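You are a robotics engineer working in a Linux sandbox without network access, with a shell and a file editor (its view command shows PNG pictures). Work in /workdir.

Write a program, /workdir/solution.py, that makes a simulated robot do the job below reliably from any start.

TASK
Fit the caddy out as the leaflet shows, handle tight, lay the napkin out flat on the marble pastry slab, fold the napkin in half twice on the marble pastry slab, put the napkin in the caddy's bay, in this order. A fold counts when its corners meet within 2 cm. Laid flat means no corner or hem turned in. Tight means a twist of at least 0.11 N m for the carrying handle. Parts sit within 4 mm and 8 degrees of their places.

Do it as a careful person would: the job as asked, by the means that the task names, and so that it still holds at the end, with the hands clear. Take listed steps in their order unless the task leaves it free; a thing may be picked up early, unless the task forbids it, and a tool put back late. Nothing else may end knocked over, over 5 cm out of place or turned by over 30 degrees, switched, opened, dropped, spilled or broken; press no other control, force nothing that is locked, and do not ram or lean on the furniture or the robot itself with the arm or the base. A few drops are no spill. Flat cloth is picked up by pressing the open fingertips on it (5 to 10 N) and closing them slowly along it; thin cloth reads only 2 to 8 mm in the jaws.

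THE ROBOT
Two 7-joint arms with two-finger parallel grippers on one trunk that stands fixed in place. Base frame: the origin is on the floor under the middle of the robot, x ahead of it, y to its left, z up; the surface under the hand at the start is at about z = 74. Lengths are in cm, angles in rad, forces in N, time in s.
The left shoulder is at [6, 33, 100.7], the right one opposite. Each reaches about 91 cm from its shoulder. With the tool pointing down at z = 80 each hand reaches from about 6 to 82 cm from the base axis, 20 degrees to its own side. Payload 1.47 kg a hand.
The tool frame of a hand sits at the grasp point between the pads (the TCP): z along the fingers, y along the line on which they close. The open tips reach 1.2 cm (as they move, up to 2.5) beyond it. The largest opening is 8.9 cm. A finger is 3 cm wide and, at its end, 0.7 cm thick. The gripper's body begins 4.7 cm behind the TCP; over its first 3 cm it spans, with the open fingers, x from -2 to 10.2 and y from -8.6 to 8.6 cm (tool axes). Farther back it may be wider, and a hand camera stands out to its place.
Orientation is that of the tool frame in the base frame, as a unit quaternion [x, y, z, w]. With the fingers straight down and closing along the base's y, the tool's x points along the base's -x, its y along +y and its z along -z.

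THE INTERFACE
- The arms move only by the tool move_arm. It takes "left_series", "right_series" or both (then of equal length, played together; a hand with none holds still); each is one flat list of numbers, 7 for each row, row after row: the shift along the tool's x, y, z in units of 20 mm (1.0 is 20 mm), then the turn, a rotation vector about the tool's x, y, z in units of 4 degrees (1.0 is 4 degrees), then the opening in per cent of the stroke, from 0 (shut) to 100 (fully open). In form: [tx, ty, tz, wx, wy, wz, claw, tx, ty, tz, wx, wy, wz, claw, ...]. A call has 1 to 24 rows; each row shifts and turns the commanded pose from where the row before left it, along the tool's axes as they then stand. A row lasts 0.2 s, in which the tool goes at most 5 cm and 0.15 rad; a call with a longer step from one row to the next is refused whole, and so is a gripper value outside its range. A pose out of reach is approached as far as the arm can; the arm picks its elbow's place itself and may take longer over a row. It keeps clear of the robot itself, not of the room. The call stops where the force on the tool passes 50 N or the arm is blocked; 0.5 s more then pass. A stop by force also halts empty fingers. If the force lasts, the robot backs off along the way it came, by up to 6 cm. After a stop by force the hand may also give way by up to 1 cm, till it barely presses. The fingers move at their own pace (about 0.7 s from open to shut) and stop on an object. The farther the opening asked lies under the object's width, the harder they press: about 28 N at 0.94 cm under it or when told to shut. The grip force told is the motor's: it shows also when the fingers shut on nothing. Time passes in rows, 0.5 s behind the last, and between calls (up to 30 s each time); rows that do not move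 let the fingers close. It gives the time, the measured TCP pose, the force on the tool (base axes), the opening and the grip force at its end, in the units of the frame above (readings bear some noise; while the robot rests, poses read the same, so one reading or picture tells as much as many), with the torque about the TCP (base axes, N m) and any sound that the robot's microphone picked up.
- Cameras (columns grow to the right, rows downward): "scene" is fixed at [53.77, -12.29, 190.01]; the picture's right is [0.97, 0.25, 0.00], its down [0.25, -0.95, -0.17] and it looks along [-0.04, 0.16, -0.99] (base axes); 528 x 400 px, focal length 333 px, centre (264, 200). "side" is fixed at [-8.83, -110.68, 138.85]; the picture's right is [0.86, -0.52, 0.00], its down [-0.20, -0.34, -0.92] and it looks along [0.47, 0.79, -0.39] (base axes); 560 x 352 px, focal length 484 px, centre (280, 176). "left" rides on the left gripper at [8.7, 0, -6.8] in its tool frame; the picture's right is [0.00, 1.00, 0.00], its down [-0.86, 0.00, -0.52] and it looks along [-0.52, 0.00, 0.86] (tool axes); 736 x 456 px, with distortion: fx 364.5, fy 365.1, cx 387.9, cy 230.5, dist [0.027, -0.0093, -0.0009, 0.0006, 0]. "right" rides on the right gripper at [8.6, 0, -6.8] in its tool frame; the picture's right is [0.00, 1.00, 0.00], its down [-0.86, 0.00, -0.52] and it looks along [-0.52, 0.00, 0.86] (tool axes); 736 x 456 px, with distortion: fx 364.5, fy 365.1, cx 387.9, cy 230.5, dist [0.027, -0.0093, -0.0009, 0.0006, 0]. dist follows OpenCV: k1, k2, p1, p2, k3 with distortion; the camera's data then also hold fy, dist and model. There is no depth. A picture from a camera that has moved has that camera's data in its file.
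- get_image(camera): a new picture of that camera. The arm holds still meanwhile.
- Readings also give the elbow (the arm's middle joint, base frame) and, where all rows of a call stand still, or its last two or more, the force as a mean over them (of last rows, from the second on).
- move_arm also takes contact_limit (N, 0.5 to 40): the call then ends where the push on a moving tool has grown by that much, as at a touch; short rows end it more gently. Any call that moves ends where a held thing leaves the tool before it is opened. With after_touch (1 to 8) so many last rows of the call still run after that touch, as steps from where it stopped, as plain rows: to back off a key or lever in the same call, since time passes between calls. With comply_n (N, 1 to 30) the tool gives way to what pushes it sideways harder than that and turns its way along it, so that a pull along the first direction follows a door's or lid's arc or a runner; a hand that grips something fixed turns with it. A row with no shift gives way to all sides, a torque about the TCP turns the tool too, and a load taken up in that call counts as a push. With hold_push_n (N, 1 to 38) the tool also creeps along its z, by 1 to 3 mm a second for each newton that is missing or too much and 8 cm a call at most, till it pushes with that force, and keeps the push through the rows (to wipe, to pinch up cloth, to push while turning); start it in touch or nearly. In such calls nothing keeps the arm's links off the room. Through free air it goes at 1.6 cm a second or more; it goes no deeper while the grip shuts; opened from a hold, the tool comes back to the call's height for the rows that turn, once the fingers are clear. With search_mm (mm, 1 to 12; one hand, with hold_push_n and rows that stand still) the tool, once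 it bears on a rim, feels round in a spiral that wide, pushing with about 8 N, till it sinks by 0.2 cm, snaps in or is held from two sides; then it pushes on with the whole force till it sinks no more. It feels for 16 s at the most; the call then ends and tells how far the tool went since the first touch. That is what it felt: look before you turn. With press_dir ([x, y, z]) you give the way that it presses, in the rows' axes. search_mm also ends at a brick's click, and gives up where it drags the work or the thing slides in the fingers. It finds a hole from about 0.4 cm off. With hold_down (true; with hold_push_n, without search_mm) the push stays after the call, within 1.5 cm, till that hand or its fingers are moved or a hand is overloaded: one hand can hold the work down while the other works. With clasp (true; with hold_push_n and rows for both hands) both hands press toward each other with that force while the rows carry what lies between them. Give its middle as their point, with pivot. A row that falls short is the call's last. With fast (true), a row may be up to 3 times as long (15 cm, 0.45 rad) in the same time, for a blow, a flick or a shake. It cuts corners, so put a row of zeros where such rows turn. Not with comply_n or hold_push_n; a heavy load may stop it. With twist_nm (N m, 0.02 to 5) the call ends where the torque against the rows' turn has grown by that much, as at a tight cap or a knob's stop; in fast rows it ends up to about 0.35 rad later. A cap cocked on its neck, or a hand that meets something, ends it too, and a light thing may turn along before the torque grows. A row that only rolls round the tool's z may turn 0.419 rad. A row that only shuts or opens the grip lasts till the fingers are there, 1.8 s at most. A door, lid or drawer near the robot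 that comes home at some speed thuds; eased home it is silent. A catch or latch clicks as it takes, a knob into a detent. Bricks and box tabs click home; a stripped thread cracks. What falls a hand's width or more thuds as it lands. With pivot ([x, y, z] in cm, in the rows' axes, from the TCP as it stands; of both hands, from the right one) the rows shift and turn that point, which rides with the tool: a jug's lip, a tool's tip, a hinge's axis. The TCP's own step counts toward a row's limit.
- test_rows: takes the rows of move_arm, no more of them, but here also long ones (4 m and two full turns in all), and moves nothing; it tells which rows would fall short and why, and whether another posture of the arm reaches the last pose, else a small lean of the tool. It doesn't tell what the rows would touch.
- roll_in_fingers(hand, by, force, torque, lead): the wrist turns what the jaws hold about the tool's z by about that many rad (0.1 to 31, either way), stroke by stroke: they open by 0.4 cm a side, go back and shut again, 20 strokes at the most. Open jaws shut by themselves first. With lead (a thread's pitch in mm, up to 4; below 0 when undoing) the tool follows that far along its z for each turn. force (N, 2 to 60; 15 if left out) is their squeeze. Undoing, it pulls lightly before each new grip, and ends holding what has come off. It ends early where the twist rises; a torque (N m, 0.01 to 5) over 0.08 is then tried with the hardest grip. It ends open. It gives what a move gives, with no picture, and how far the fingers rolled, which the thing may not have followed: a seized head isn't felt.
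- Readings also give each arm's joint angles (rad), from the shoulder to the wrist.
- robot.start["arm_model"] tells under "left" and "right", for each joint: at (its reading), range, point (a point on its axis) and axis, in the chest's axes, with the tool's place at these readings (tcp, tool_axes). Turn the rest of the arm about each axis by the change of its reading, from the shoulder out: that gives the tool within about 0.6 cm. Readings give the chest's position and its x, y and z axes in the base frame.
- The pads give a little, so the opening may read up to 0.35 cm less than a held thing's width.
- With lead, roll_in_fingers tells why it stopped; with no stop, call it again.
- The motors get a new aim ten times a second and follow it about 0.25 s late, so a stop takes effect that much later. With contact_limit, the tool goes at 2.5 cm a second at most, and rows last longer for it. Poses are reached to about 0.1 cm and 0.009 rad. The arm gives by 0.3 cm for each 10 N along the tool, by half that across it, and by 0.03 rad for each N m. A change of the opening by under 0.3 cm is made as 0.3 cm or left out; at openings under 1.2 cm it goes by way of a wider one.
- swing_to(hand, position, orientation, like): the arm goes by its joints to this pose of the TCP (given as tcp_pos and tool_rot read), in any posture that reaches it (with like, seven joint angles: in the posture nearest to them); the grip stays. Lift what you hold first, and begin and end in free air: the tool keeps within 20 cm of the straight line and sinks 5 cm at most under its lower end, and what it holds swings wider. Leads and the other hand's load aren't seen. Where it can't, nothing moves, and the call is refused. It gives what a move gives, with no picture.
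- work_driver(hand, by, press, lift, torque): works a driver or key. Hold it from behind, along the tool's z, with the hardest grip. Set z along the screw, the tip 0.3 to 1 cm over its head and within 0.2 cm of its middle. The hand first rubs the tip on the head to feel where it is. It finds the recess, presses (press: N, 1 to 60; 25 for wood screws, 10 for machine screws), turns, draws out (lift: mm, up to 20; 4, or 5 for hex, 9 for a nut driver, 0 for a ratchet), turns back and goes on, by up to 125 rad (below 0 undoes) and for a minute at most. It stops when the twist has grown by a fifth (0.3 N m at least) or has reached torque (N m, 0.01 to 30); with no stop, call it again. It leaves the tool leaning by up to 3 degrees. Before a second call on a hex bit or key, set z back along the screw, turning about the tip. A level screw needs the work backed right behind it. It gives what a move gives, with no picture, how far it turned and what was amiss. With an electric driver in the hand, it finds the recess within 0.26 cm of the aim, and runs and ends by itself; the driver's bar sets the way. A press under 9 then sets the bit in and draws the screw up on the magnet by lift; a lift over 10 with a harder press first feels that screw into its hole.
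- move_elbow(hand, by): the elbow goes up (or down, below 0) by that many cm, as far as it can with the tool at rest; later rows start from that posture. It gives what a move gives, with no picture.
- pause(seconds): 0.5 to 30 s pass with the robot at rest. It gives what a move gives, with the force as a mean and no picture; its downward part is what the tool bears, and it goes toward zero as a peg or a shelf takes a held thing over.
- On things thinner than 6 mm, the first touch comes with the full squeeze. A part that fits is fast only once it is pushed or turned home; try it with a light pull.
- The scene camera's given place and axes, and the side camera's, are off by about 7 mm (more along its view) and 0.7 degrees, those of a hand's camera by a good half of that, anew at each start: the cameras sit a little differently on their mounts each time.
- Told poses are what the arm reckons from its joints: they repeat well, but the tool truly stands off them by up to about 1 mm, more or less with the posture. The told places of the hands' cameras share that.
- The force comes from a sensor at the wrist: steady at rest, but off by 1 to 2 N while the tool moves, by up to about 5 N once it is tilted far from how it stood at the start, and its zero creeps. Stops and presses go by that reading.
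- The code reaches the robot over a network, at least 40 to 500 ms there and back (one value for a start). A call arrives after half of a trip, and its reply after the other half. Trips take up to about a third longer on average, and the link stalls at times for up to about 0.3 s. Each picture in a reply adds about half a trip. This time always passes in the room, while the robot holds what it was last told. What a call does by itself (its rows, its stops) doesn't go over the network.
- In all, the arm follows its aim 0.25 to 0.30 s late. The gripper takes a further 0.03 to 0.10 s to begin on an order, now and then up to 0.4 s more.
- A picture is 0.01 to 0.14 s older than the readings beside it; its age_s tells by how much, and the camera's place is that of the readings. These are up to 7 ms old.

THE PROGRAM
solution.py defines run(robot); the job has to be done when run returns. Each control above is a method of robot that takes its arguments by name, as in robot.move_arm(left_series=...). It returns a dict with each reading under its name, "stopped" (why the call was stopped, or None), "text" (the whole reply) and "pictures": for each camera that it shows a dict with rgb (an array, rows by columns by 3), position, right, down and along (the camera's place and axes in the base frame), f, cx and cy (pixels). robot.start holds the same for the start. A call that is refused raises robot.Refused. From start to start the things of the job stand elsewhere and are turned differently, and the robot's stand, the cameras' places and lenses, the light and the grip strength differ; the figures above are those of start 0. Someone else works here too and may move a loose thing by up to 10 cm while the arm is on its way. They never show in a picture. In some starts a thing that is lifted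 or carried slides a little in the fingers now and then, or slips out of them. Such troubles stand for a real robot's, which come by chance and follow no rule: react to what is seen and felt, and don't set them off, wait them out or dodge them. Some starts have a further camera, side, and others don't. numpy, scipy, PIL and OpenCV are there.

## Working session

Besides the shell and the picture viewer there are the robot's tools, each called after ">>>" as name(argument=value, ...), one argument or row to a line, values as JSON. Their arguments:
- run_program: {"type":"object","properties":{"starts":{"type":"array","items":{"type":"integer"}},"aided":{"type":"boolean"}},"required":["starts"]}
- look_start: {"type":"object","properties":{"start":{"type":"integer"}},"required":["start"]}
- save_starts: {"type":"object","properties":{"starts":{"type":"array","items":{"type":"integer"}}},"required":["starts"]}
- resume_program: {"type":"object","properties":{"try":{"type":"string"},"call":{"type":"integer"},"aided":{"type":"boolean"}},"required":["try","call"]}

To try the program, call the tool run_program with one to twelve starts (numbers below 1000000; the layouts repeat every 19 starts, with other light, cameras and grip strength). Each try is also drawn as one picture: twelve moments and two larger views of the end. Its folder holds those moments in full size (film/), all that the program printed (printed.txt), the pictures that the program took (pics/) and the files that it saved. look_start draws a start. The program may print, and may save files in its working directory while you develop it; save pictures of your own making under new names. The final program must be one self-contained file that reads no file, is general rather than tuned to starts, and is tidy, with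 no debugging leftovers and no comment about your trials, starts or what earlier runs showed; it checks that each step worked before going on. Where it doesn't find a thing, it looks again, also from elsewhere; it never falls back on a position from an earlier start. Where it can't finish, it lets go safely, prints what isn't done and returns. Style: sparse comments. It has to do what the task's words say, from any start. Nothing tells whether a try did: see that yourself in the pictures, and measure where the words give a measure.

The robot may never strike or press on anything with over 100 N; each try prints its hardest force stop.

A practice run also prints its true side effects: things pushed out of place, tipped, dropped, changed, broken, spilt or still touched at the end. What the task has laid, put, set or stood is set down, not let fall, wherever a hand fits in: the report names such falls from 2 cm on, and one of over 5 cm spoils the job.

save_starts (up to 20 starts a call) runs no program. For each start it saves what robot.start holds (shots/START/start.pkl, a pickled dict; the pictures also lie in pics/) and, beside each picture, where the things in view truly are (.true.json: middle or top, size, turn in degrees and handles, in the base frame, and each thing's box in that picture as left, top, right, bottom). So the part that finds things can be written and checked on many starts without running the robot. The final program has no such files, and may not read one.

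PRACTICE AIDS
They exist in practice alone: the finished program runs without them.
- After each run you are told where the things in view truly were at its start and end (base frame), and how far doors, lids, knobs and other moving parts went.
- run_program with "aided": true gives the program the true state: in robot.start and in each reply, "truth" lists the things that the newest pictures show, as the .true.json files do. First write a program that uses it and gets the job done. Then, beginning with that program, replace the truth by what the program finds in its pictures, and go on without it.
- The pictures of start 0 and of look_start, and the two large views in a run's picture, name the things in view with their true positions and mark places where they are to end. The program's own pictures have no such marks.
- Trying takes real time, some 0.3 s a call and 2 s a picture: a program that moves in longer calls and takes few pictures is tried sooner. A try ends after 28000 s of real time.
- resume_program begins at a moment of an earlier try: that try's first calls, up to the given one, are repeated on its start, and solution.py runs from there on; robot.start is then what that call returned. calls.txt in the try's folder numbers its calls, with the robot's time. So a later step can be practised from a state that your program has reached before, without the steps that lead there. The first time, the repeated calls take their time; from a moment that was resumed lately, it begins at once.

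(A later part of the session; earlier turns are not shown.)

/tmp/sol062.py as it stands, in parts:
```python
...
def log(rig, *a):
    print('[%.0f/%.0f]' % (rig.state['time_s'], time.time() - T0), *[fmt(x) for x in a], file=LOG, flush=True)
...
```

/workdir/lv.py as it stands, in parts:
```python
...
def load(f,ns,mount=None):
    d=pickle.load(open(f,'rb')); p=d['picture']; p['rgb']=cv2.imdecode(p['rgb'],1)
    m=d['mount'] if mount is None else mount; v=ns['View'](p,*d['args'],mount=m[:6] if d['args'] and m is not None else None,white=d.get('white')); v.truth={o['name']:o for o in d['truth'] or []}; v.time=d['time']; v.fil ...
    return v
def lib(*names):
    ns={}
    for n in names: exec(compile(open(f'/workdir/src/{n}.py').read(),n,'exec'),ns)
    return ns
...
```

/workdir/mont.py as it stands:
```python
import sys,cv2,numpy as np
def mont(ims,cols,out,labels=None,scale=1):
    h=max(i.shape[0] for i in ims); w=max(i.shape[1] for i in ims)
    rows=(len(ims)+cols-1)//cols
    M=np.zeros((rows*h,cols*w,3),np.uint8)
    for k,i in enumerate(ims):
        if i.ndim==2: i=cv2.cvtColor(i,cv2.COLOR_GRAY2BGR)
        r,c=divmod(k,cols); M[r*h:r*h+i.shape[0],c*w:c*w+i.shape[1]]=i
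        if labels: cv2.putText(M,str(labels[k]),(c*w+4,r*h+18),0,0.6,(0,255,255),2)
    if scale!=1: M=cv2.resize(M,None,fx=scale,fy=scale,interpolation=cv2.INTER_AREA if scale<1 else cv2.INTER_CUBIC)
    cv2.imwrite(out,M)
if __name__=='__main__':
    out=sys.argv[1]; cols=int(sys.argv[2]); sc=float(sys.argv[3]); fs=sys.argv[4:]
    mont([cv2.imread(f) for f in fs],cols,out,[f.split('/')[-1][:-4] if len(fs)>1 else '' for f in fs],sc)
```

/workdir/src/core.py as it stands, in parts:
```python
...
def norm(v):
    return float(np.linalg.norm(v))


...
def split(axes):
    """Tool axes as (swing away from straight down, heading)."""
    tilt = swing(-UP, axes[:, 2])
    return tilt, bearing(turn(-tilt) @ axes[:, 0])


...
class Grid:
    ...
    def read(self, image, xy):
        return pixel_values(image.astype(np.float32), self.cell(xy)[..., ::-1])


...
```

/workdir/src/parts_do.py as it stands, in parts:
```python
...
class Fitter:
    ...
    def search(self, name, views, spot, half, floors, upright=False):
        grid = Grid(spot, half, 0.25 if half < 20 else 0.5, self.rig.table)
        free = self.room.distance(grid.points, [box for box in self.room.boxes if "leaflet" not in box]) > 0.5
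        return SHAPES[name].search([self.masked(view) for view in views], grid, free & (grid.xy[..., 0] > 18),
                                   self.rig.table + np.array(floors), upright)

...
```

```bash
cd /workdir; cat > q1.py <<'EOF'
import sys,glob,re,ast
run=sys.argv[1]
for d in sorted(glob.glob(f'runs/{run}_start*'),key=lambda d:int(d.split('start')[1])):
    s=d.split('start')[1]
    if len(sys.argv)>2 and s not in sys.argv[2:]: continue
    L=[l for l in open(d+'/log.txt')]
    i=max([k for k,l in enumerate(L) if 'LAY half' in l],default=None)
    if i is None: continue
    print('==',s)
    f=lambda a:' '.join('(%s)'%','.join('%.1f'%v for v in p) for p in a)
    for l in L[i:]:
        m=re.match(r'\[(\d+)/(\d+)\] (.*)',l)
        if not m: continue
        t=m[3]
        if t.startswith('GAP'):
            w=t.split(); print('  #%s S%s true %s est %s q'%(w[1],w[2],w[3],w[4]),f(ast.literal_eval(t[t.index(' q ')+3:])))
        elif t.startswith('RELEASED') and 'half' in t: print('  rel',t.split()[2],f(ast.literal_eval(t[t.index('[['):])))
        elif t.startswith('HEM'): print('  hem',f(ast.literal_eval(t[t.index('[['):])))
        elif t.startswith('LAY') and t.split()[1] in('stow','fold'): print('  ',t.split()[1],re.search(r'sense (\S+)',t)[1],'lean',re.search(r'lean (.*?) best',t)[1])
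EOF
python3 q1.py 063 76 77 78 79 80 81 83 85 89 93 94; python3 q1.py 062 60 63 65 67 69 75
```

```text
== 76
  hem (1.3,-14.3,0.1) (-0.1,18.3,0.9) (-12.7,-16.4,11.7) (-12.7,14.6,14.0)
  rel half (0.2,-15.4,0.1) (0.4,17.4,0.8) (-0.5,-15.9,0.1) (-0.9,14.9,2.9)
  #73 S1 true 1.27 est 0.84 q (-0.2,0.9,1.2) (0.2,-0.1,0.6)
  #73 S1 true 0.54 est 0.88 q (-0.2,-0.0,0.1) (-0.0,0.5,0.1)
   fold -1 lean [1.2] [0.6]
  #77 S2 true 1.27 est 0.96 q (0.3,0.2,1.1) (1.1,-0.4,0.8) (0.4,-0.4,0.1) (0.9,-0.3,0.1)
   stow 1 lean [1.2] [0.5]
  #79 S2 true 3.14 est 0.22 q (0.3,0.0,1.0) (0.6,-0.3,0.8) (0.6,-0.1,0.1) (3.0,1.1,0.0)
   stow 1 lean [1.2] [0.5]
  #83 S2 true 4.31 est 0.49 q (0.5,0.5,3.5) (1.0,0.8,2.2) (3.5,3.1,1.8) (1.7,3.0,1.7)
== 77
  hem (1.7,-15.2,0.1) (3.0,16.2,0.4) (-12.6,-17.0,12.3) (-12.5,16.9,13.3)
  rel half (-1.5,-15.2,0.0) (0.1,16.1,0.4) (-0.5,-16.7,1.2) (-1.8,16.4,1.7)
  #70 S1 true 2.1 est 1.53 q (1.4,-0.4,1.4) (-0.4,-0.0,0.4)
  #70 S1 true 2.39 est 0.75 q (-0.3,0.4,0.3) (1.8,1.5,0.0)
  #72 S1 true 2.35 est 1.5 q (1.6,-0.2,1.5) (-0.4,0.1,0.3)
  #72 S1 true 2.39 est 0.67 q (-0.3,0.2,0.3) (1.8,1.3,0.0)
   fold -1 lean [1.2] [0.6]
  #76 S2 true 2.37 est 0.61 q (0.3,0.5,0.3) (-0.1,1.9,0.2) (0.9,-0.1,0.1) (2.1,2.1,0.0)
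   stow 1 lean [1.2] [0.48]
  #78 S2 true 3.3 est 0.56 q (0.1,-0.1,0.4) (0.7,-0.2,0.1) (0.1,1.7,0.1) (2.8,1.9,0.0)
   stow -1 lean [1.2] [0.38]
  #82 S2 true 3.36 est 0.9 q (2.9,1.8,3.4) (0.6,-0.1,2.7) (-0.1,1.4,2.2) (0.5,-0.0,1.9)
== 78
  hem (1.2,-18.2,0.1) (2.0,14.1,1.4) (-12.8,-14.1,14.5) (-12.7,16.6,12.9)
  rel half (-0.2,-17.3,0.1) (-1.1,15.1,1.4) (-0.9,-14.7,2.5) (-1.5,16.8,0.5)
  #106 S1 true 1.8 est 1.13 q (-0.6,1.1,0.8) (0.1,-0.4,0.1)
  #106 S1 true 1.89 est 1.9 q (0.5,1.1,1.3) (1.1,-0.5,0.5)
  #107 S1 true 1.85 est 1.75 q (0.4,1.0,1.2) (1.0,-0.5,0.5)
  #107 S1 true 1.8 est 1.2 q (-0.7,1.1,0.8) (0.0,-0.4,0.1)
   fold -1 lean [1.2] [0.6]
  #111 S2 true 3.26 est 1.48 q (1.3,0.8,0.2) (0.7,0.4,0.1) (-0.8,1.1,0.1) (2.1,-0.3,0.1)
   stow 1 lean [1.2] [0.49]
  #113 S2 true 2.39 est 1.4 q (-0.9,1.1,0.8) (0.9,0.3,0.1) (0.6,0.8,0.1) (1.1,0.1,0.1)
   stow 1 lean [1.2] [0.49]
  #115 S2 true 2.22 est 1.3700000047683716 q (-0.9,0.9,1.2) (0.6,0.3,0.1) (0.8,-0.1,0.1) (-0.1,1.6,0.1)
   stow -1 lean [1.2] [0.26]
  #119 S2 true 2.42 est 0.49 q (1.2,0.7,3.1) (0.6,2.0,2.6) (2.4,0.6,2.5) (0.2,1.3,1.7)
== 79
  hem (0.9,-14.7,1.7) (0.9,17.7,0.1) (-12.5,-15.9,11.9) (-12.5,15.8,13.3)
  rel half (-0.5,-15.4,0.8) (0.9,17.1,0.1) (-0.4,-16.3,0.5) (0.9,16.1,1.0)
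  #51 S1 true 1.64 est 2.0 q (-0.2,0.4,1.3) (0.4,-0.7,0.1)
  #51 S1 true 1.05 est 0.62 q (-0.1,1.1,0.5) (-0.4,0.1,0.4)
  #53 S1 true 1.54 est 1.87 q (0.0,0.1,1.1) (0.7,-0.9,0.1)
  #53 S1 true 1.05 est 0.83 q (-0.2,1.1,0.5) (-0.5,0.1,0.4)
   fold -1 lean [1.2] [0.6]
  #57 S2 true 8.19 est 1.16 q (0.2,1.0,0.5) (1.9,0.0,0.3) (1.0,-0.1,0.2) (4.7,7.3,0.2)
   stow 1 lean [1.2] [0.47]
  #59 S2 true 2.74 est 0.63 q (0.2,0.5,0.6) (1.9,1.8,0.3) (2.8,-0.0,0.3) (0.6,0.1,0.1)
   stow 1 lean [1.2] [0.31]
  #63 S2 true 2.46 est 0.46 q (0.4,0.1,2.8) (0.6,1.6,1.8) (0.3,0.5,1.6) (1.5,1.9,1.6)
== 80
  hem (1.3,-14.5,1.8) (0.9,17.6,0.2) (-12.3,-16.1,11.7) (-12.6,16.7,11.6)
  rel half (-0.1,-15.7,1.1) (-0.2,17.0,0.1) (-1.2,-16.4,0.5) (-1.4,16.4,0.2)
  #67 S1 true 0.67 est 0.89 q (-0.1,0.2,0.1) (0.2,-0.4,0.1)
  #67 S1 true 0.79 est 1.02 q (-0.3,0.5,0.3) (0.2,-0.1,0.2)
   fold -1 lean [1.2] [0.6]
  #71 S2 true 2.41 est 1.37 q (-0.0,0.3,1.4) (0.4,0.1,1.2) (1.4,0.3,0.2) (2.0,-0.4,0.2)
   stow 1 lean [1.2] [0.47]
  #73 S2 true 2.46 est 0.83 q (0.1,0.3,0.8) (0.1,0.4,0.7) (0.7,0.6,0.1) (2.4,0.8,0.1)
== 81
  hem (1.5,-16.6,0.8) (-0.2,15.3,0.1) (-12.7,-16.1,11.8) (-12.8,15.3,13.4)
  rel half (0.4,-16.5,0.4) (-1.3,15.6,0.0) (-0.5,-15.9,0.3) (-0.7,16.7,2.5)
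  #48 S1 true 2.35 est 0.95 q (0.2,-0.3,0.7) (1.7,1.4,0.1)
  #48 S1 true 0.77 est 0.61 q (-0.1,-0.2,0.3) (-0.4,0.5,0.2)
   fold -1 lean [1.2] [0.6]
  #54 S2 true 2.6 est 0.65 q (1.7,1.2,1.7) (0.0,0.5,0.2) (0.9,-0.6,0.2) (0.2,-0.2,0.1)
   stow 1 lean [1.2] [0.5]
  #56 S2 true 2.67 est 0.18 q (1.6,1.5,1.7) (0.1,0.5,0.1) (0.7,-0.0,0.1) (1.3,-0.6,0.1)
   stow 1 lean [1.2] [0.5]
  #60 S2 true 2.53 est 0.31 q (1.4,1.3,3.3) (0.4,0.2,1.7) (-0.1,0.6,1.7) (0.9,-0.6,1.7)
== 83
  hem (1.3,-15.5,0.1) (1.3,16.7,0.2) (-12.6,-16.2,11.5) (-12.5,16.5,12.5)
  rel half (-0.1,-16.0,0.1) (0.1,16.5,0.2) (-1.8,-16.1,0.2) (-0.6,16.4,1.1)
  #67 S1 true 0.62 est 0.48 q (0.3,-0.3,0.8) (0.4,-0.4,0.2)
  #67 S1 true 0.32 est 0.6 q (-0.4,-0.2,0.1) (-0.5,0.1,0.1)
   fold -1 lean [1.2] [0.6]
  #71 S2 true 1.3 est 0.77 q (0.1,0.1,0.4) (-0.2,-0.1,0.1) (0.8,-0.4,0.1) (1.1,-0.6,0.1)
   stow 1 lean [1.2] [0.48]
  #73 S2 true 2.06 est 0.21 q (0.1,0.2,0.4) (-0.2,0.0,0.1) (0.8,-0.3,0.1) (1.7,-0.7,0.1)
   stow -1 lean [1.2] [0.33]
  #77 S2 true 1.66 est 0.46 q (0.7,0.3,3.0) (0.1,0.9,2.9) (-0.7,0.5,2.1) (-0.1,0.6,1.8)
== 85
  hem (1.1,-17.2,0.1) (2.1,15.6,0.1) (-12.7,-15.7,11.5) (-12.6,16.2,12.3)
  rel half (0.4,-16.9,0.1) (0.4,16.0,0.2) (-1.0,-15.2,0.2) (-0.6,16.2,1.4)
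  #99 S1 true 2.56 est 1.12 q (1.3,1.7,0.2) (0.1,-0.4,0.1)
  #99 S1 true 0.59 est 0.17 q (0.2,-0.3,0.7) (-0.1,-0.2,0.2)
   fold -1 lean [1.2] [0.6]
  #103 S2 true 3.91 est 1.93 q (0.9,-0.3,0.6) (3.7,1.4,0.2) (-0.1,0.4,0.1) (1.7,0.0,0.1)
  #104 S2 true 3.91 est 2.11 q (0.8,-0.3,0.4) (3.6,1.3,0.2) (-0.2,0.3,0.1) (1.7,-0.1,0.1)
   stow 1 lean [1.2] [0.48]
  #106 S2 true 3.86 est 0.67 q (0.2,-0.2,0.2) (3.2,1.8,0.2) (-0.3,0.2,0.1) (1.8,1.5,0.1)
   stow -1 lean [1.2] [0.5]
  #110 S2 true 3.63 est 1.7100000381469727 q (1.1,1.9,2.5) (3.4,2.0,2.4) (0.1,0.2,2.2) (0.9,0.3,1.8)
  #111 S2 true 3.67 est 0.92 q (0.4,1.5,2.3) (-0.1,0.2,2.2) (3.4,1.9,2.2) (0.8,0.2,1.8)
== 89
  hem (1.5,-16.6,0.1) (1.2,16.1,0.1) (-12.8,-16.3,11.6) (-12.6,16.7,11.9)
  rel half (0.4,-16.5,0.1) (-0.4,16.3,0.1) (-1.0,-16.4,0.2) (-1.3,16.7,0.5)
  #56 S1 true 0.14 est 0.39 q (0.2,-0.0,0.2) (0.2,0.1,0.1)
  #56 S1 true 0.33 est 0.42 q (0.0,-0.1,0.2) (0.3,-0.0,0.1)
   fold -1 lean [1.2] [0.6]
  #62 S2 true 2.35 est 1.44 q (1.4,0.9,2.1) (0.2,0.1,0.9) (1.5,-0.3,0.1) (1.7,-0.3,0.1)
   stow 1 lean [1.2] [0.49]
  #64 S2 true 5.35 est 0.33 q (0.8,0.7,2.3) (0.1,0.2,0.1) (3.5,1.8,0.1) (5.4,1.2,0.1)
   stow -1 lean [1.2] [0.23]
  #68 S2 true 2.97 est 0.43 q (0.6,0.8,3.1) (0.3,0.6,2.9) (0.1,-0.0,1.7) (2.1,2.1,1.6)
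== 93
  hem (1.5,-18.5,0.6) (2.6,14.8,0.2) (-12.7,-16.0,11.5) (-12.7,16.0,11.7)
  rel half (0.3,-17.6,0.4) (0.0,15.7,0.2) (-1.4,-16.2,0.2) (-1.6,14.2,2.2)
  #98 S1 true 1.5 est 1.48 q (0.1,1.3,0.7) (0.0,-0.1,0.2)
  #98 S1 true 1.22 est 0.94 q (0.3,0.1,0.3) (-0.2,-0.9,0.1)
  #99 S1 true 1.16 est 1.58 q (0.0,1.0,0.7) (-0.2,-0.0,0.2)
  #99 S1 true 1.21 est 0.86 q (0.3,0.2,0.3) (-0.2,-0.9,0.2)
   fold -1 lean [1.2] [0.6]
  #102 S2 true 1.62 est 0.57 q (0.1,0.1,1.3) (0.8,0.6,1.1) (-0.2,-0.3,0.2) (0.5,-0.0,0.2)
   stow 1 lean [1.2] [0.5]
  #104 S2 true 3.0 est 0.52 q (0.5,0.7,1.1) (-0.0,-0.1,1.0) (0.1,0.3,0.1) (2.0,1.8,0.0)
   stow -1 lean [1.2] [0.26]
  #108 S2 true 3.06 est 0.47 q (2.9,1.6,3.4) (0.6,0.2,2.3) (0.8,0.0,1.7) (0.6,1.1,1.7)
== 94
  hem (1.4,-17.1,1.2) (1.5,15.8,1.0) (-12.6,-16.4,11.5) (-12.6,16.3,12.3)
  rel half (-0.3,-16.8,0.2) (-0.6,16.2,0.8) (-1.4,-16.4,0.2) (-0.8,16.4,2.2)
  #75 S1 true 1.02 est 0.48 q (-0.2,-0.1,0.9) (0.6,-0.3,0.3)
  #75 S1 true 0.72 est 0.93 q (0.1,-0.3,0.1) (-0.3,0.3,0.1)
   fold -1 lean [1.2] [0.6]
  #79 S2 true 1.18 est 0.54 q (0.5,0.6,1.1) (-0.1,0.2,0.6) (0.2,0.4,0.1) (0.7,0.0,0.1)
   stow 1 lean [1.2] [0.5]
  #81 S2 true 2.54 est 0.21 q (0.5,0.3,0.5) (-0.1,0.1,0.4) (1.9,-0.2,0.1) (1.9,1.6,0.1)
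   stow -1 lean [1.2] [0.3]
  #85 S2 true 2.07 est 0.43 q (0.2,0.2,2.6) (1.3,1.4,2.6) (-0.5,0.4,2.4) (0.1,0.3,1.8)
== 60
  hem (1.8,-16.2,0.1) (1.5,16.9,0.1) (-12.6,-16.6,11.5) (-12.6,16.4,12.0)
  rel half (0.0,-16.4,0.1) (0.3,16.7,0.1) (-0.8,-16.6,0.1) (-0.4,16.3,0.8)
  #17 S1 true 0.67 est 0.52 q (-0.2,0.0,0.5) (0.1,-0.5,0.1)
  #17 S1 true 0.0 est 0.29 q (0.0,-0.1,0.1) (0.0,-0.1,0.1)
   fold -1 lean [1.2] [0.6]
  #21 S2 true 1.07 est 0.73 q (-0.2,-0.1,0.8) (0.1,-0.2,0.2) (0.4,-0.0,0.1) (0.6,-0.0,0.1)
   stow 1 lean [1.2] [0.3]
  #25 S2 true 1.28 est 0.13 q (0.0,0.3,2.4) (-0.1,0.5,1.9) (-0.1,1.0,1.7) (0.1,1.3,1.6)
== 63
  hem (0.5,-15.1,0.9) (0.0,17.6,0.1) (-12.7,-14.9,14.1) (-12.6,16.4,11.7)
  rel half (-0.4,-15.5,0.9) (0.4,17.2,0.1) (-0.1,-14.5,2.2) (-0.1,16.8,1.0)
  #18 S1 true 0.14 est 0.68 q (0.4,-0.4,0.2) (0.3,-0.4,0.1)
  #18 S1 true 1.66 est 1.19 q (0.1,0.9,1.9) (0.6,0.0,0.6)
   fold -1 lean [1.2] [0.6]
  #24 S2 true 2.2 est 1.2 q (1.3,-0.5,1.2) (0.0,0.5,0.8) (-0.4,0.7,0.5) (0.6,0.6,0.2)
   stow -1 lean [1.2] [0.26]
  #28 S2 true 0.83 est 0.37 q (0.2,0.3,1.9) (0.1,0.1,1.7) (0.3,-0.5,1.7) (0.8,-0.1,1.7)
== 65
  hem (1.1,-16.8,0.9) (1.6,16.1,0.4) (-12.6,-16.3,11.5) (-12.5,17.0,11.6)
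  rel half (-0.6,-16.4,0.8) (-0.2,16.4,0.3) (-1.0,-16.2,0.8) (-1.3,17.1,0.2)
  #17 S1 true 0.63 est 0.82 q (0.2,0.1,0.1) (0.0,-0.5,0.1)
  #17 S1 true 0.51 est 0.6 q (0.4,-0.2,0.3) (0.1,0.2,0.2)
   fold -1 lean [1.2] [0.6]
  #21 S2 true 1.47 est 0.6 q (0.1,0.2,0.5) (-0.5,0.2,0.5) (0.6,0.3,0.1) (0.9,-0.0,0.1)
   stow -1 lean [1.2] [0.3]
  #25 S2 true 1.55 est 0.31 q (0.4,0.4,2.0) (0.5,0.4,1.9) (0.0,0.2,1.7) (1.6,-0.1,1.7)
== 67
  hem (0.5,-17.9,1.1) (2.7,14.9,0.3) (-12.7,-15.8,13.5) (-12.6,15.5,13.4)
  rel half (-0.7,-17.1,1.0) (0.2,15.7,0.3) (-0.8,-16.5,2.1) (-1.7,15.9,1.7)
  #21 S1 true 1.45 est 0.53 q (-0.3,0.8,1.4) (0.8,0.0,0.9)
  #21 S1 true 2.43 est 0.94 q (1.3,-0.3,1.9) (-0.5,-0.0,0.3)
   fold -1 lean [1.2] [0.6]
  #25 S2 true 2.66 est 1.07 q (0.0,-0.1,1.0) (0.3,0.4,0.7) (0.9,-0.4,0.7) (0.1,2.1,0.1)
   stow 1 lean [1.2] [0.5]
  #29 S2 true 1.24 est 0.3 q (0.1,-0.0,2.3) (0.2,0.0,2.2) (0.6,-0.1,2.1) (-0.5,0.6,2.1)
== 69
  hem (1.3,-17.6,0.1) (1.1,15.6,1.2) (-12.7,-16.6,11.6) (-12.7,16.4,11.7)
  rel half (0.0,-17.2,0.1) (-0.5,16.1,0.5) (-1.1,-16.6,0.4) (-0.9,16.4,0.5)
  #30 S1 true 0.73 est 0.69 q (0.4,-0.1,0.4) (-0.2,-0.4,0.1)
  #30 S1 true 0.6 est 1.12 q (-0.1,0.1,0.3) (0.5,0.1,0.3)
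   fold -1 lean [1.2] [0.6]
  #34 S2 true 1.77 est 0.99 q (0.4,0.2,1.9) (0.1,0.9,0.9) (0.7,-0.1,0.3) (0.8,0.5,0.2)
   stow -1 lean [1.2] [0.3]
  #38 S2 true 1.1 est 0.55 q (0.0,0.1,2.3) (0.2,0.8,2.3) (0.2,0.7,2.1) (0.7,0.1,1.7)
== 75
  hem (1.9,-16.2,0.1) (2.0,16.8,0.1) (-12.7,-14.2,12.5) (-12.7,16.6,12.6)
  rel half (0.0,-16.4,0.1) (0.3,16.6,0.1) (0.1,-15.4,0.1) (-0.4,16.2,1.4)
  #17 S1 true 0.62 est 0.9 q (0.0,-0.1,0.7) (-0.1,-0.4,0.2)
  #17 S1 true 0.58 est 0.73 q (0.0,-0.2,0.1) (-0.3,0.3,0.1)
   fold -1 lean [1.2] [0.6]
  #21 S2 true 1.24 est 0.31 q (0.2,0.1,1.3) (0.6,-0.0,1.2) (0.1,-0.1,0.4) (-0.1,-0.2,0.2)
   stow -1 lean [1.2] [0.29]
  #25 S2 true 1.43 est 0.58 q (-0.1,0.5,2.2) (0.1,0.2,2.1) (0.9,0.0,1.7) (1.1,-0.2,1.7)
```

```bash
cd /workdir; cat > q2.py <<'EOF'
"""per corner: flat state before each K fold, and what became of it"""
import sys,glob,re,ast,pickle,itertools
from lv import *
ns=lib('core','survey','cloth_see'); globals().update(ns)
def Q(d,k):
    p=pickle.load(open(glob.glob(f'{d}/view_{k:03d}_*.pkl')[0],'rb')); T={o['name']:o for o in p['truth']}
    return np.array(T['napkin']['own_corners']) if 'napkin' in T else None
def folds(run):
    for d in sorted(glob.glob(f'runs/{run}_start*'),key=lambda d:int(d.split('start')[1])):
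        L=open(d+'/log.txt').read().split('\n'); hist=''
        for i,l in enumerate(L):
            if '] LOOK' in l: look=int(l.split()[2]); dents=ast.literal_eval(re.search(r'dents (\[.*?\])',l)[1])
            if '] LAY' in l and l.split()[2] in('hem','part','chord','tip'): hist+=l.split()[2][0]+('+' if 'sense 1' in l else '-')
            if '] LAY half' in l:
                nxt=[m for m in L[i+1:i+30]]; j=next((k for k,m in enumerate(nxt) if '] LOOK' in m),None)
                if j is None or not any('] HEM' in m for m in nxt[:j]): continue
                hem=next(m for m in nxt if '] HEM' in m); flaw=next(m for m in nxt if '] SEAM' in m).split()[-1]
                yield d,look,dents,int(hem.split()[2]),int(nxt[j].split()[2]),flaw,hist[-8:],hem
if __name__=='__main__':
  for run in sys.argv[1:]:
    for d,look,dents,kh,ka,flaw,hist,hem in folds(run):
        a,b,c=Q(d,look),Q(d,kh),Q(d,ka)
        if b is None: b=Q(d,kh-1)
        if a is None or b is None or c is None: continue
        o=np.argsort(b[:,2]); lo,hi=o[:2],o[2:]
        hi=sorted(hi,key=lambda j:norm(c[j]-c[lo[0]]))
        print(d[5:],'#%d'%look,hist.ljust(8),'trail z',(a[lo,2]-74).round(1),'w %.1f'%norm(a[lo[0],:2]-a[lo[1],:2]),'> #%d z'%kh,(b[lo,2]-74).round(1),'w %.1f'%norm(b[lo[0],:2]-b[lo[1],:2]),'F',flaw,'> z',(c[lo,2]-74).round(1),'w %.1f'%norm(c[lo[0],:2]-c[lo[1],:2]),
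          '| held z',(a[hi,2]-74).round(1),'> z',(c[hi,2]-74).round(1),'w %.1f'%norm(c[hi[0],:2]-c[hi[1],:2]),'gaps',np.linalg.norm(c[lo]-c[hi],axis=1).round(1))
EOF
python3 q2.py 061 062 063
```

```text
Traceback (most recent call last):
  File "/workdir/q2.py", line 17, in folds
    hem=next(m for m in nxt if '] HEM' in m); flaw=next(m for m in nxt if '] SEAM' in m).split()[-1]
                                                   ~~~~^^^^^^^^^^^^^^^^^^^^^^^^^^^^^^^^^
StopIteration

The above exception was the direct cause of the following exception:

Traceback (most recent call last):
  File "/workdir/q2.py", line 21, in <module>
    for d,look,dents,kh,ka,flaw,hist,hem in folds(run):
                                            ~~~~~^^^^^
RuntimeError: generator raised StopIteration
```

```bash
cd /workdir; sed -i "s/flaw=next(m for m in nxt if '\] SEAM' in m).split()/flaw=next((m for m in nxt if '] SEAM' in m),'?').split()/" q2.py; python3 q2.py 061 062 063
```

```text
061_start57 #20 p-p+h+h- trail z [2.  0.3] w 32.4 > #22 z [0.1 0.2] w 31.5 F ? > z [0.1 0.1] w 31.3 | held z [0.8 1.3] > z [0.9 1.1] w 31.9 gaps [1.7 2.8]
061_start58 #17 t+p+p-h- trail z [0.2 0.7] w 33.4 > #19 z [0.1 0.6] w 33.2 F ? > z [0.1 0.1] w 33.3 | held z [0.1 0.7] > z [0.1 0.3] w 32.5 gaps [0.5 0.5]
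061_start59 #18 t+t-p-h+ trail z [0.1 1.3] w 32.3 > #20 z [0.2 0.8] w 32.8 F ? > z [0.2 0.3] w 33.2 | held z [1.4 0.1] > z [0.6 0.5] w 31.8 gaps [5.4 0.8]
061_start61 #16 t-p-h+   trail z [1.4 0.1] w 32.5 > #18 z [0.1 0.1] w 32.8 F ? > z [0.1 0.1] w 33.3 | held z [0.1 0.2] > z [0.2 0.2] w 32.7 gaps [0.8 5.2]
061_start64 #29 p+p+h+h+ trail z [0.7 0.1] w 33.0 > #31 z [0.1 1.4] w 32.6 F ? > z [0.1 1.4] w 32.7 | held z [0.1 0.4] > z [0.3 0.5] w 32.8 gaps [0.9 1.4]
061_start66 #16 t+p-h+   trail z [0.1 0.1] w 33.0 > #18 z [0.1 0.1] w 32.1 F ? > z [0.1 0.1] w 33.1 | held z [0.1 0.1] > z [0.1 0.1] w 31.4 gaps [4.3 6. ]
061_start67 #17 t+t+p+h+ trail z [0.1 0.6] w 33.2 > #19 z [0.1 0.9] w 33.1 F ? > z [0.1 0.3] w 33.3 | held z [2.2 0.1] > z [1.  0.1] w 31.9 gaps [0.9 2.1]
061_start67 #26 t+p+h+h+ trail z [0.1 0.4] w 33.3 > #28 z [0.5 0.7] w 33.3 F ? > z [0.3 0.1] w 33.5 | held z [1.1 0.1] > z [1.1 0.3] w 31.6 gaps [1.4 0.8]
062_start60 #13 t+p+h+   trail z [0.4 0.6] w 33.3 > #15 z [0.1 0.1] w 33.1 F 0.58 > z [0.1 0.1] w 33.2 | held z [1.  0.1] > z [0.5 0.1] w 32.7 gaps [0.7 0. ]
062_start63 #14 c+c-h-   trail z [0.2 0.1] w 32.9 > #16 z [0.1 0.9] w 32.7 F 0.48 > z [0.1 0.6] w 33.0 | held z [0.1 1.5] > z [0.2 1.9] w 32.1 gaps [0.1 1.7]
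062_start65 #13 t-p+h+   trail z [0.1 0.1] w 33.0 > #15 z [0.4 0.9] w 32.9 F 0.25 > z [0.1 0.3] w 33.0 | held z [0.1 0.1] > z [0.1 0.2] w 33.2 gaps [0.6 0.5]
062_start67 #17 t+p-h+h- trail z [0.1 0.1] w 33.1 > #19 z [0.3 1.1] w 32.9 F 0.6 > z [0.3 0.9] w 33.1 | held z [1.6 0.8] > z [1.9 1.4] w 32.5 gaps [2.4 1.4]
062_start69 #15 p+c+h+h+ trail z [0.7 0.1] w 32.7 > #17 z [0.1 1.6] w 32.0 F 1.08 > z [0.1 0.4] w 32.9 | held z [0.1 0.2] > z [0.1 0.7] w 32.9 gaps [0.3 0.5]
062_start69 #26 h+p+h+h- trail z [0.8 0.1] w 33.4 > #28 z [0.1 1.2] w 33.2 F 0.68 > z [0.1 0.3] w 33.5 | held z [0.2 0.1] > z [0.4 0.3] w 33.2 gaps [0.7 0.6]
062_start75 #13 t-c+h+   trail z [0.1 1. ] w 33.0 > #15 z [0.1 0.1] w 33.0 F 0.37 > z [0.2 0.1] w 33.1 | held z [0.6 0.1] > z [0.7 0.1] w 32.3 gaps [0.6 0.6]
063_start76 #46 c-h+h+   trail z [1.7 0.9] w 31.7 > #48 z [0.1 0.1] w 30.9 F 1.18 > z [0.1 0.1] w 33.2 | held z [0.1 0.4] > z [0.1 1.4] w 33.1 gaps [0.1 1.3]
063_start76 #61 p-t+p-h+ trail z [1.9 1. ] w 31.2 > #63 z [0.1 0.9] w 31.3 F 0.9 > z [0.1 0.1] w 32.0 | held z [0.1 0.7] > z [0.2 0.9] w 31.6 gaps [0.9 1.1]
063_start76 #68 p-h+h+h- trail z [1.2 0.1] w 32.7 > #70 z [0.1 0.9] w 32.6 F 0.42 > z [0.1 0.6] w 32.9 | held z [0.1 0.6] > z [0.1 1.2] w 32.4 gaps [0.5 1.3]
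063_start77 #66 p-c+h+h- trail z [1.6 0.1] w 32.4 > #68 z [0.1 0.4] w 31.4 F 0.87 > z [0.  0.4] w 31.6 | held z [0.6 1.4] > z [0.3 1.4] w 33.0 gaps [2.4 2.1]
063_start78 #102 c-h+h-h- trail z [0.6 0.1] w 32.5 > #104 z [0.1 1.4] w 32.3 F 0.86 > z [0.1 1.3] w 32.5 | held z [0.5 0.7] > z [0.8 0.5] w 32.6 gaps [1.8 1.9]
063_start79 #47 c-h+h+h- trail z [0.1 0.1] w 32.8 > #49 z [0.1 1.7] w 32.4 F 0.4 > z [0.1 0.5] w 32.5 | held z [1.5 0.1] > z [1.3 0.4] w 32.5 gaps [1.6 1. ]
063_start80 #55 c-h+h+h+ trail z [0.1 0.5] w 32.7 > #57 z [0.1 1. ] w 32.2 F 1.31 > z [0.1 0.6] w 31.3 | held z [0.6 1.6] > z [0.1 2.2] w 32.2 gaps [3.3 2.7]
063_start80 #63 h+h+p-h+ trail z [0.4 0.1] w 32.8 > #65 z [0.2 1.8] w 32.1 F 0.83 > z [0.1 0.3] w 32.9 | held z [0.1 0.1] > z [0.1 0.2] w 32.9 gaps [0.7 0.8]
063_start81 #44 p+p+h+   trail z [0.1 0.1] w 33.0 > #46 z [0.1 0.8] w 31.9 F 0.81 > z [0.1 0.3] w 31.8 | held z [0.3 0.1] > z [0.7 0.2] w 32.7 gaps [2.3 0.8]
063_start83 #63 c+p+h+   trail z [1.2 0.1] w 32.6 > #65 z [0.1 0.2] w 32.2 F 0.84 > z [0.1 0.2] w 32.8 | held z [0.1 0.8] > z [0.1 0.8] w 32.4 gaps [0.3 0.6]
063_start85 #95 p-p-h+h- trail z [0.1 0.1] w 32.9 > #97 z [0.1 0.1] w 32.8 F 0.34 > z [0.1 0.2] w 33.2 | held z [0.1 0.8] > z [0.2 0.7] w 31.2 gaps [2.6 0.6]
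063_start89 #52 c-p+h+   trail z [2.4 1.3] w 31.1 > #54 z [0.1 0.1] w 32.7 F 0.74 > z [0.1 0.1] w 32.9 | held z [0.1 0.1] > z [0.2 0.2] w 33.1 gaps [0.1 0.3]
063_start93 #94 c-p+h+h+ trail z [0.9 0.2] w 33.0 > #96 z [0.2 0.6] w 33.3 F 0.56 > z [0.2 0.1] w 33.6 | held z [0.7 0.1] > z [0.7 0.3] w 31.1 gaps [1.5 1.2]
063_start94 #62 c-p+h-   trail z [1.6 0.1] w 32.0 > #64 z [0.2 0.2] w 33.0 F 1.14 > z [0.3 0.1] w 32.7 | held z [0.9 1.7] > z [0.7 1.1] w 33.0 gaps [3. 1.]
063_start94 #71 h-h+h+h- trail z [0.1 0.1] w 33.1 > #73 z [1.  1.2] w 32.9 F 0.92 > z [0.3 0.1] w 33.5 | held z [0.6 0.1] > z [0.9 0.1] w 32.7 gaps [1.  0.7]
```

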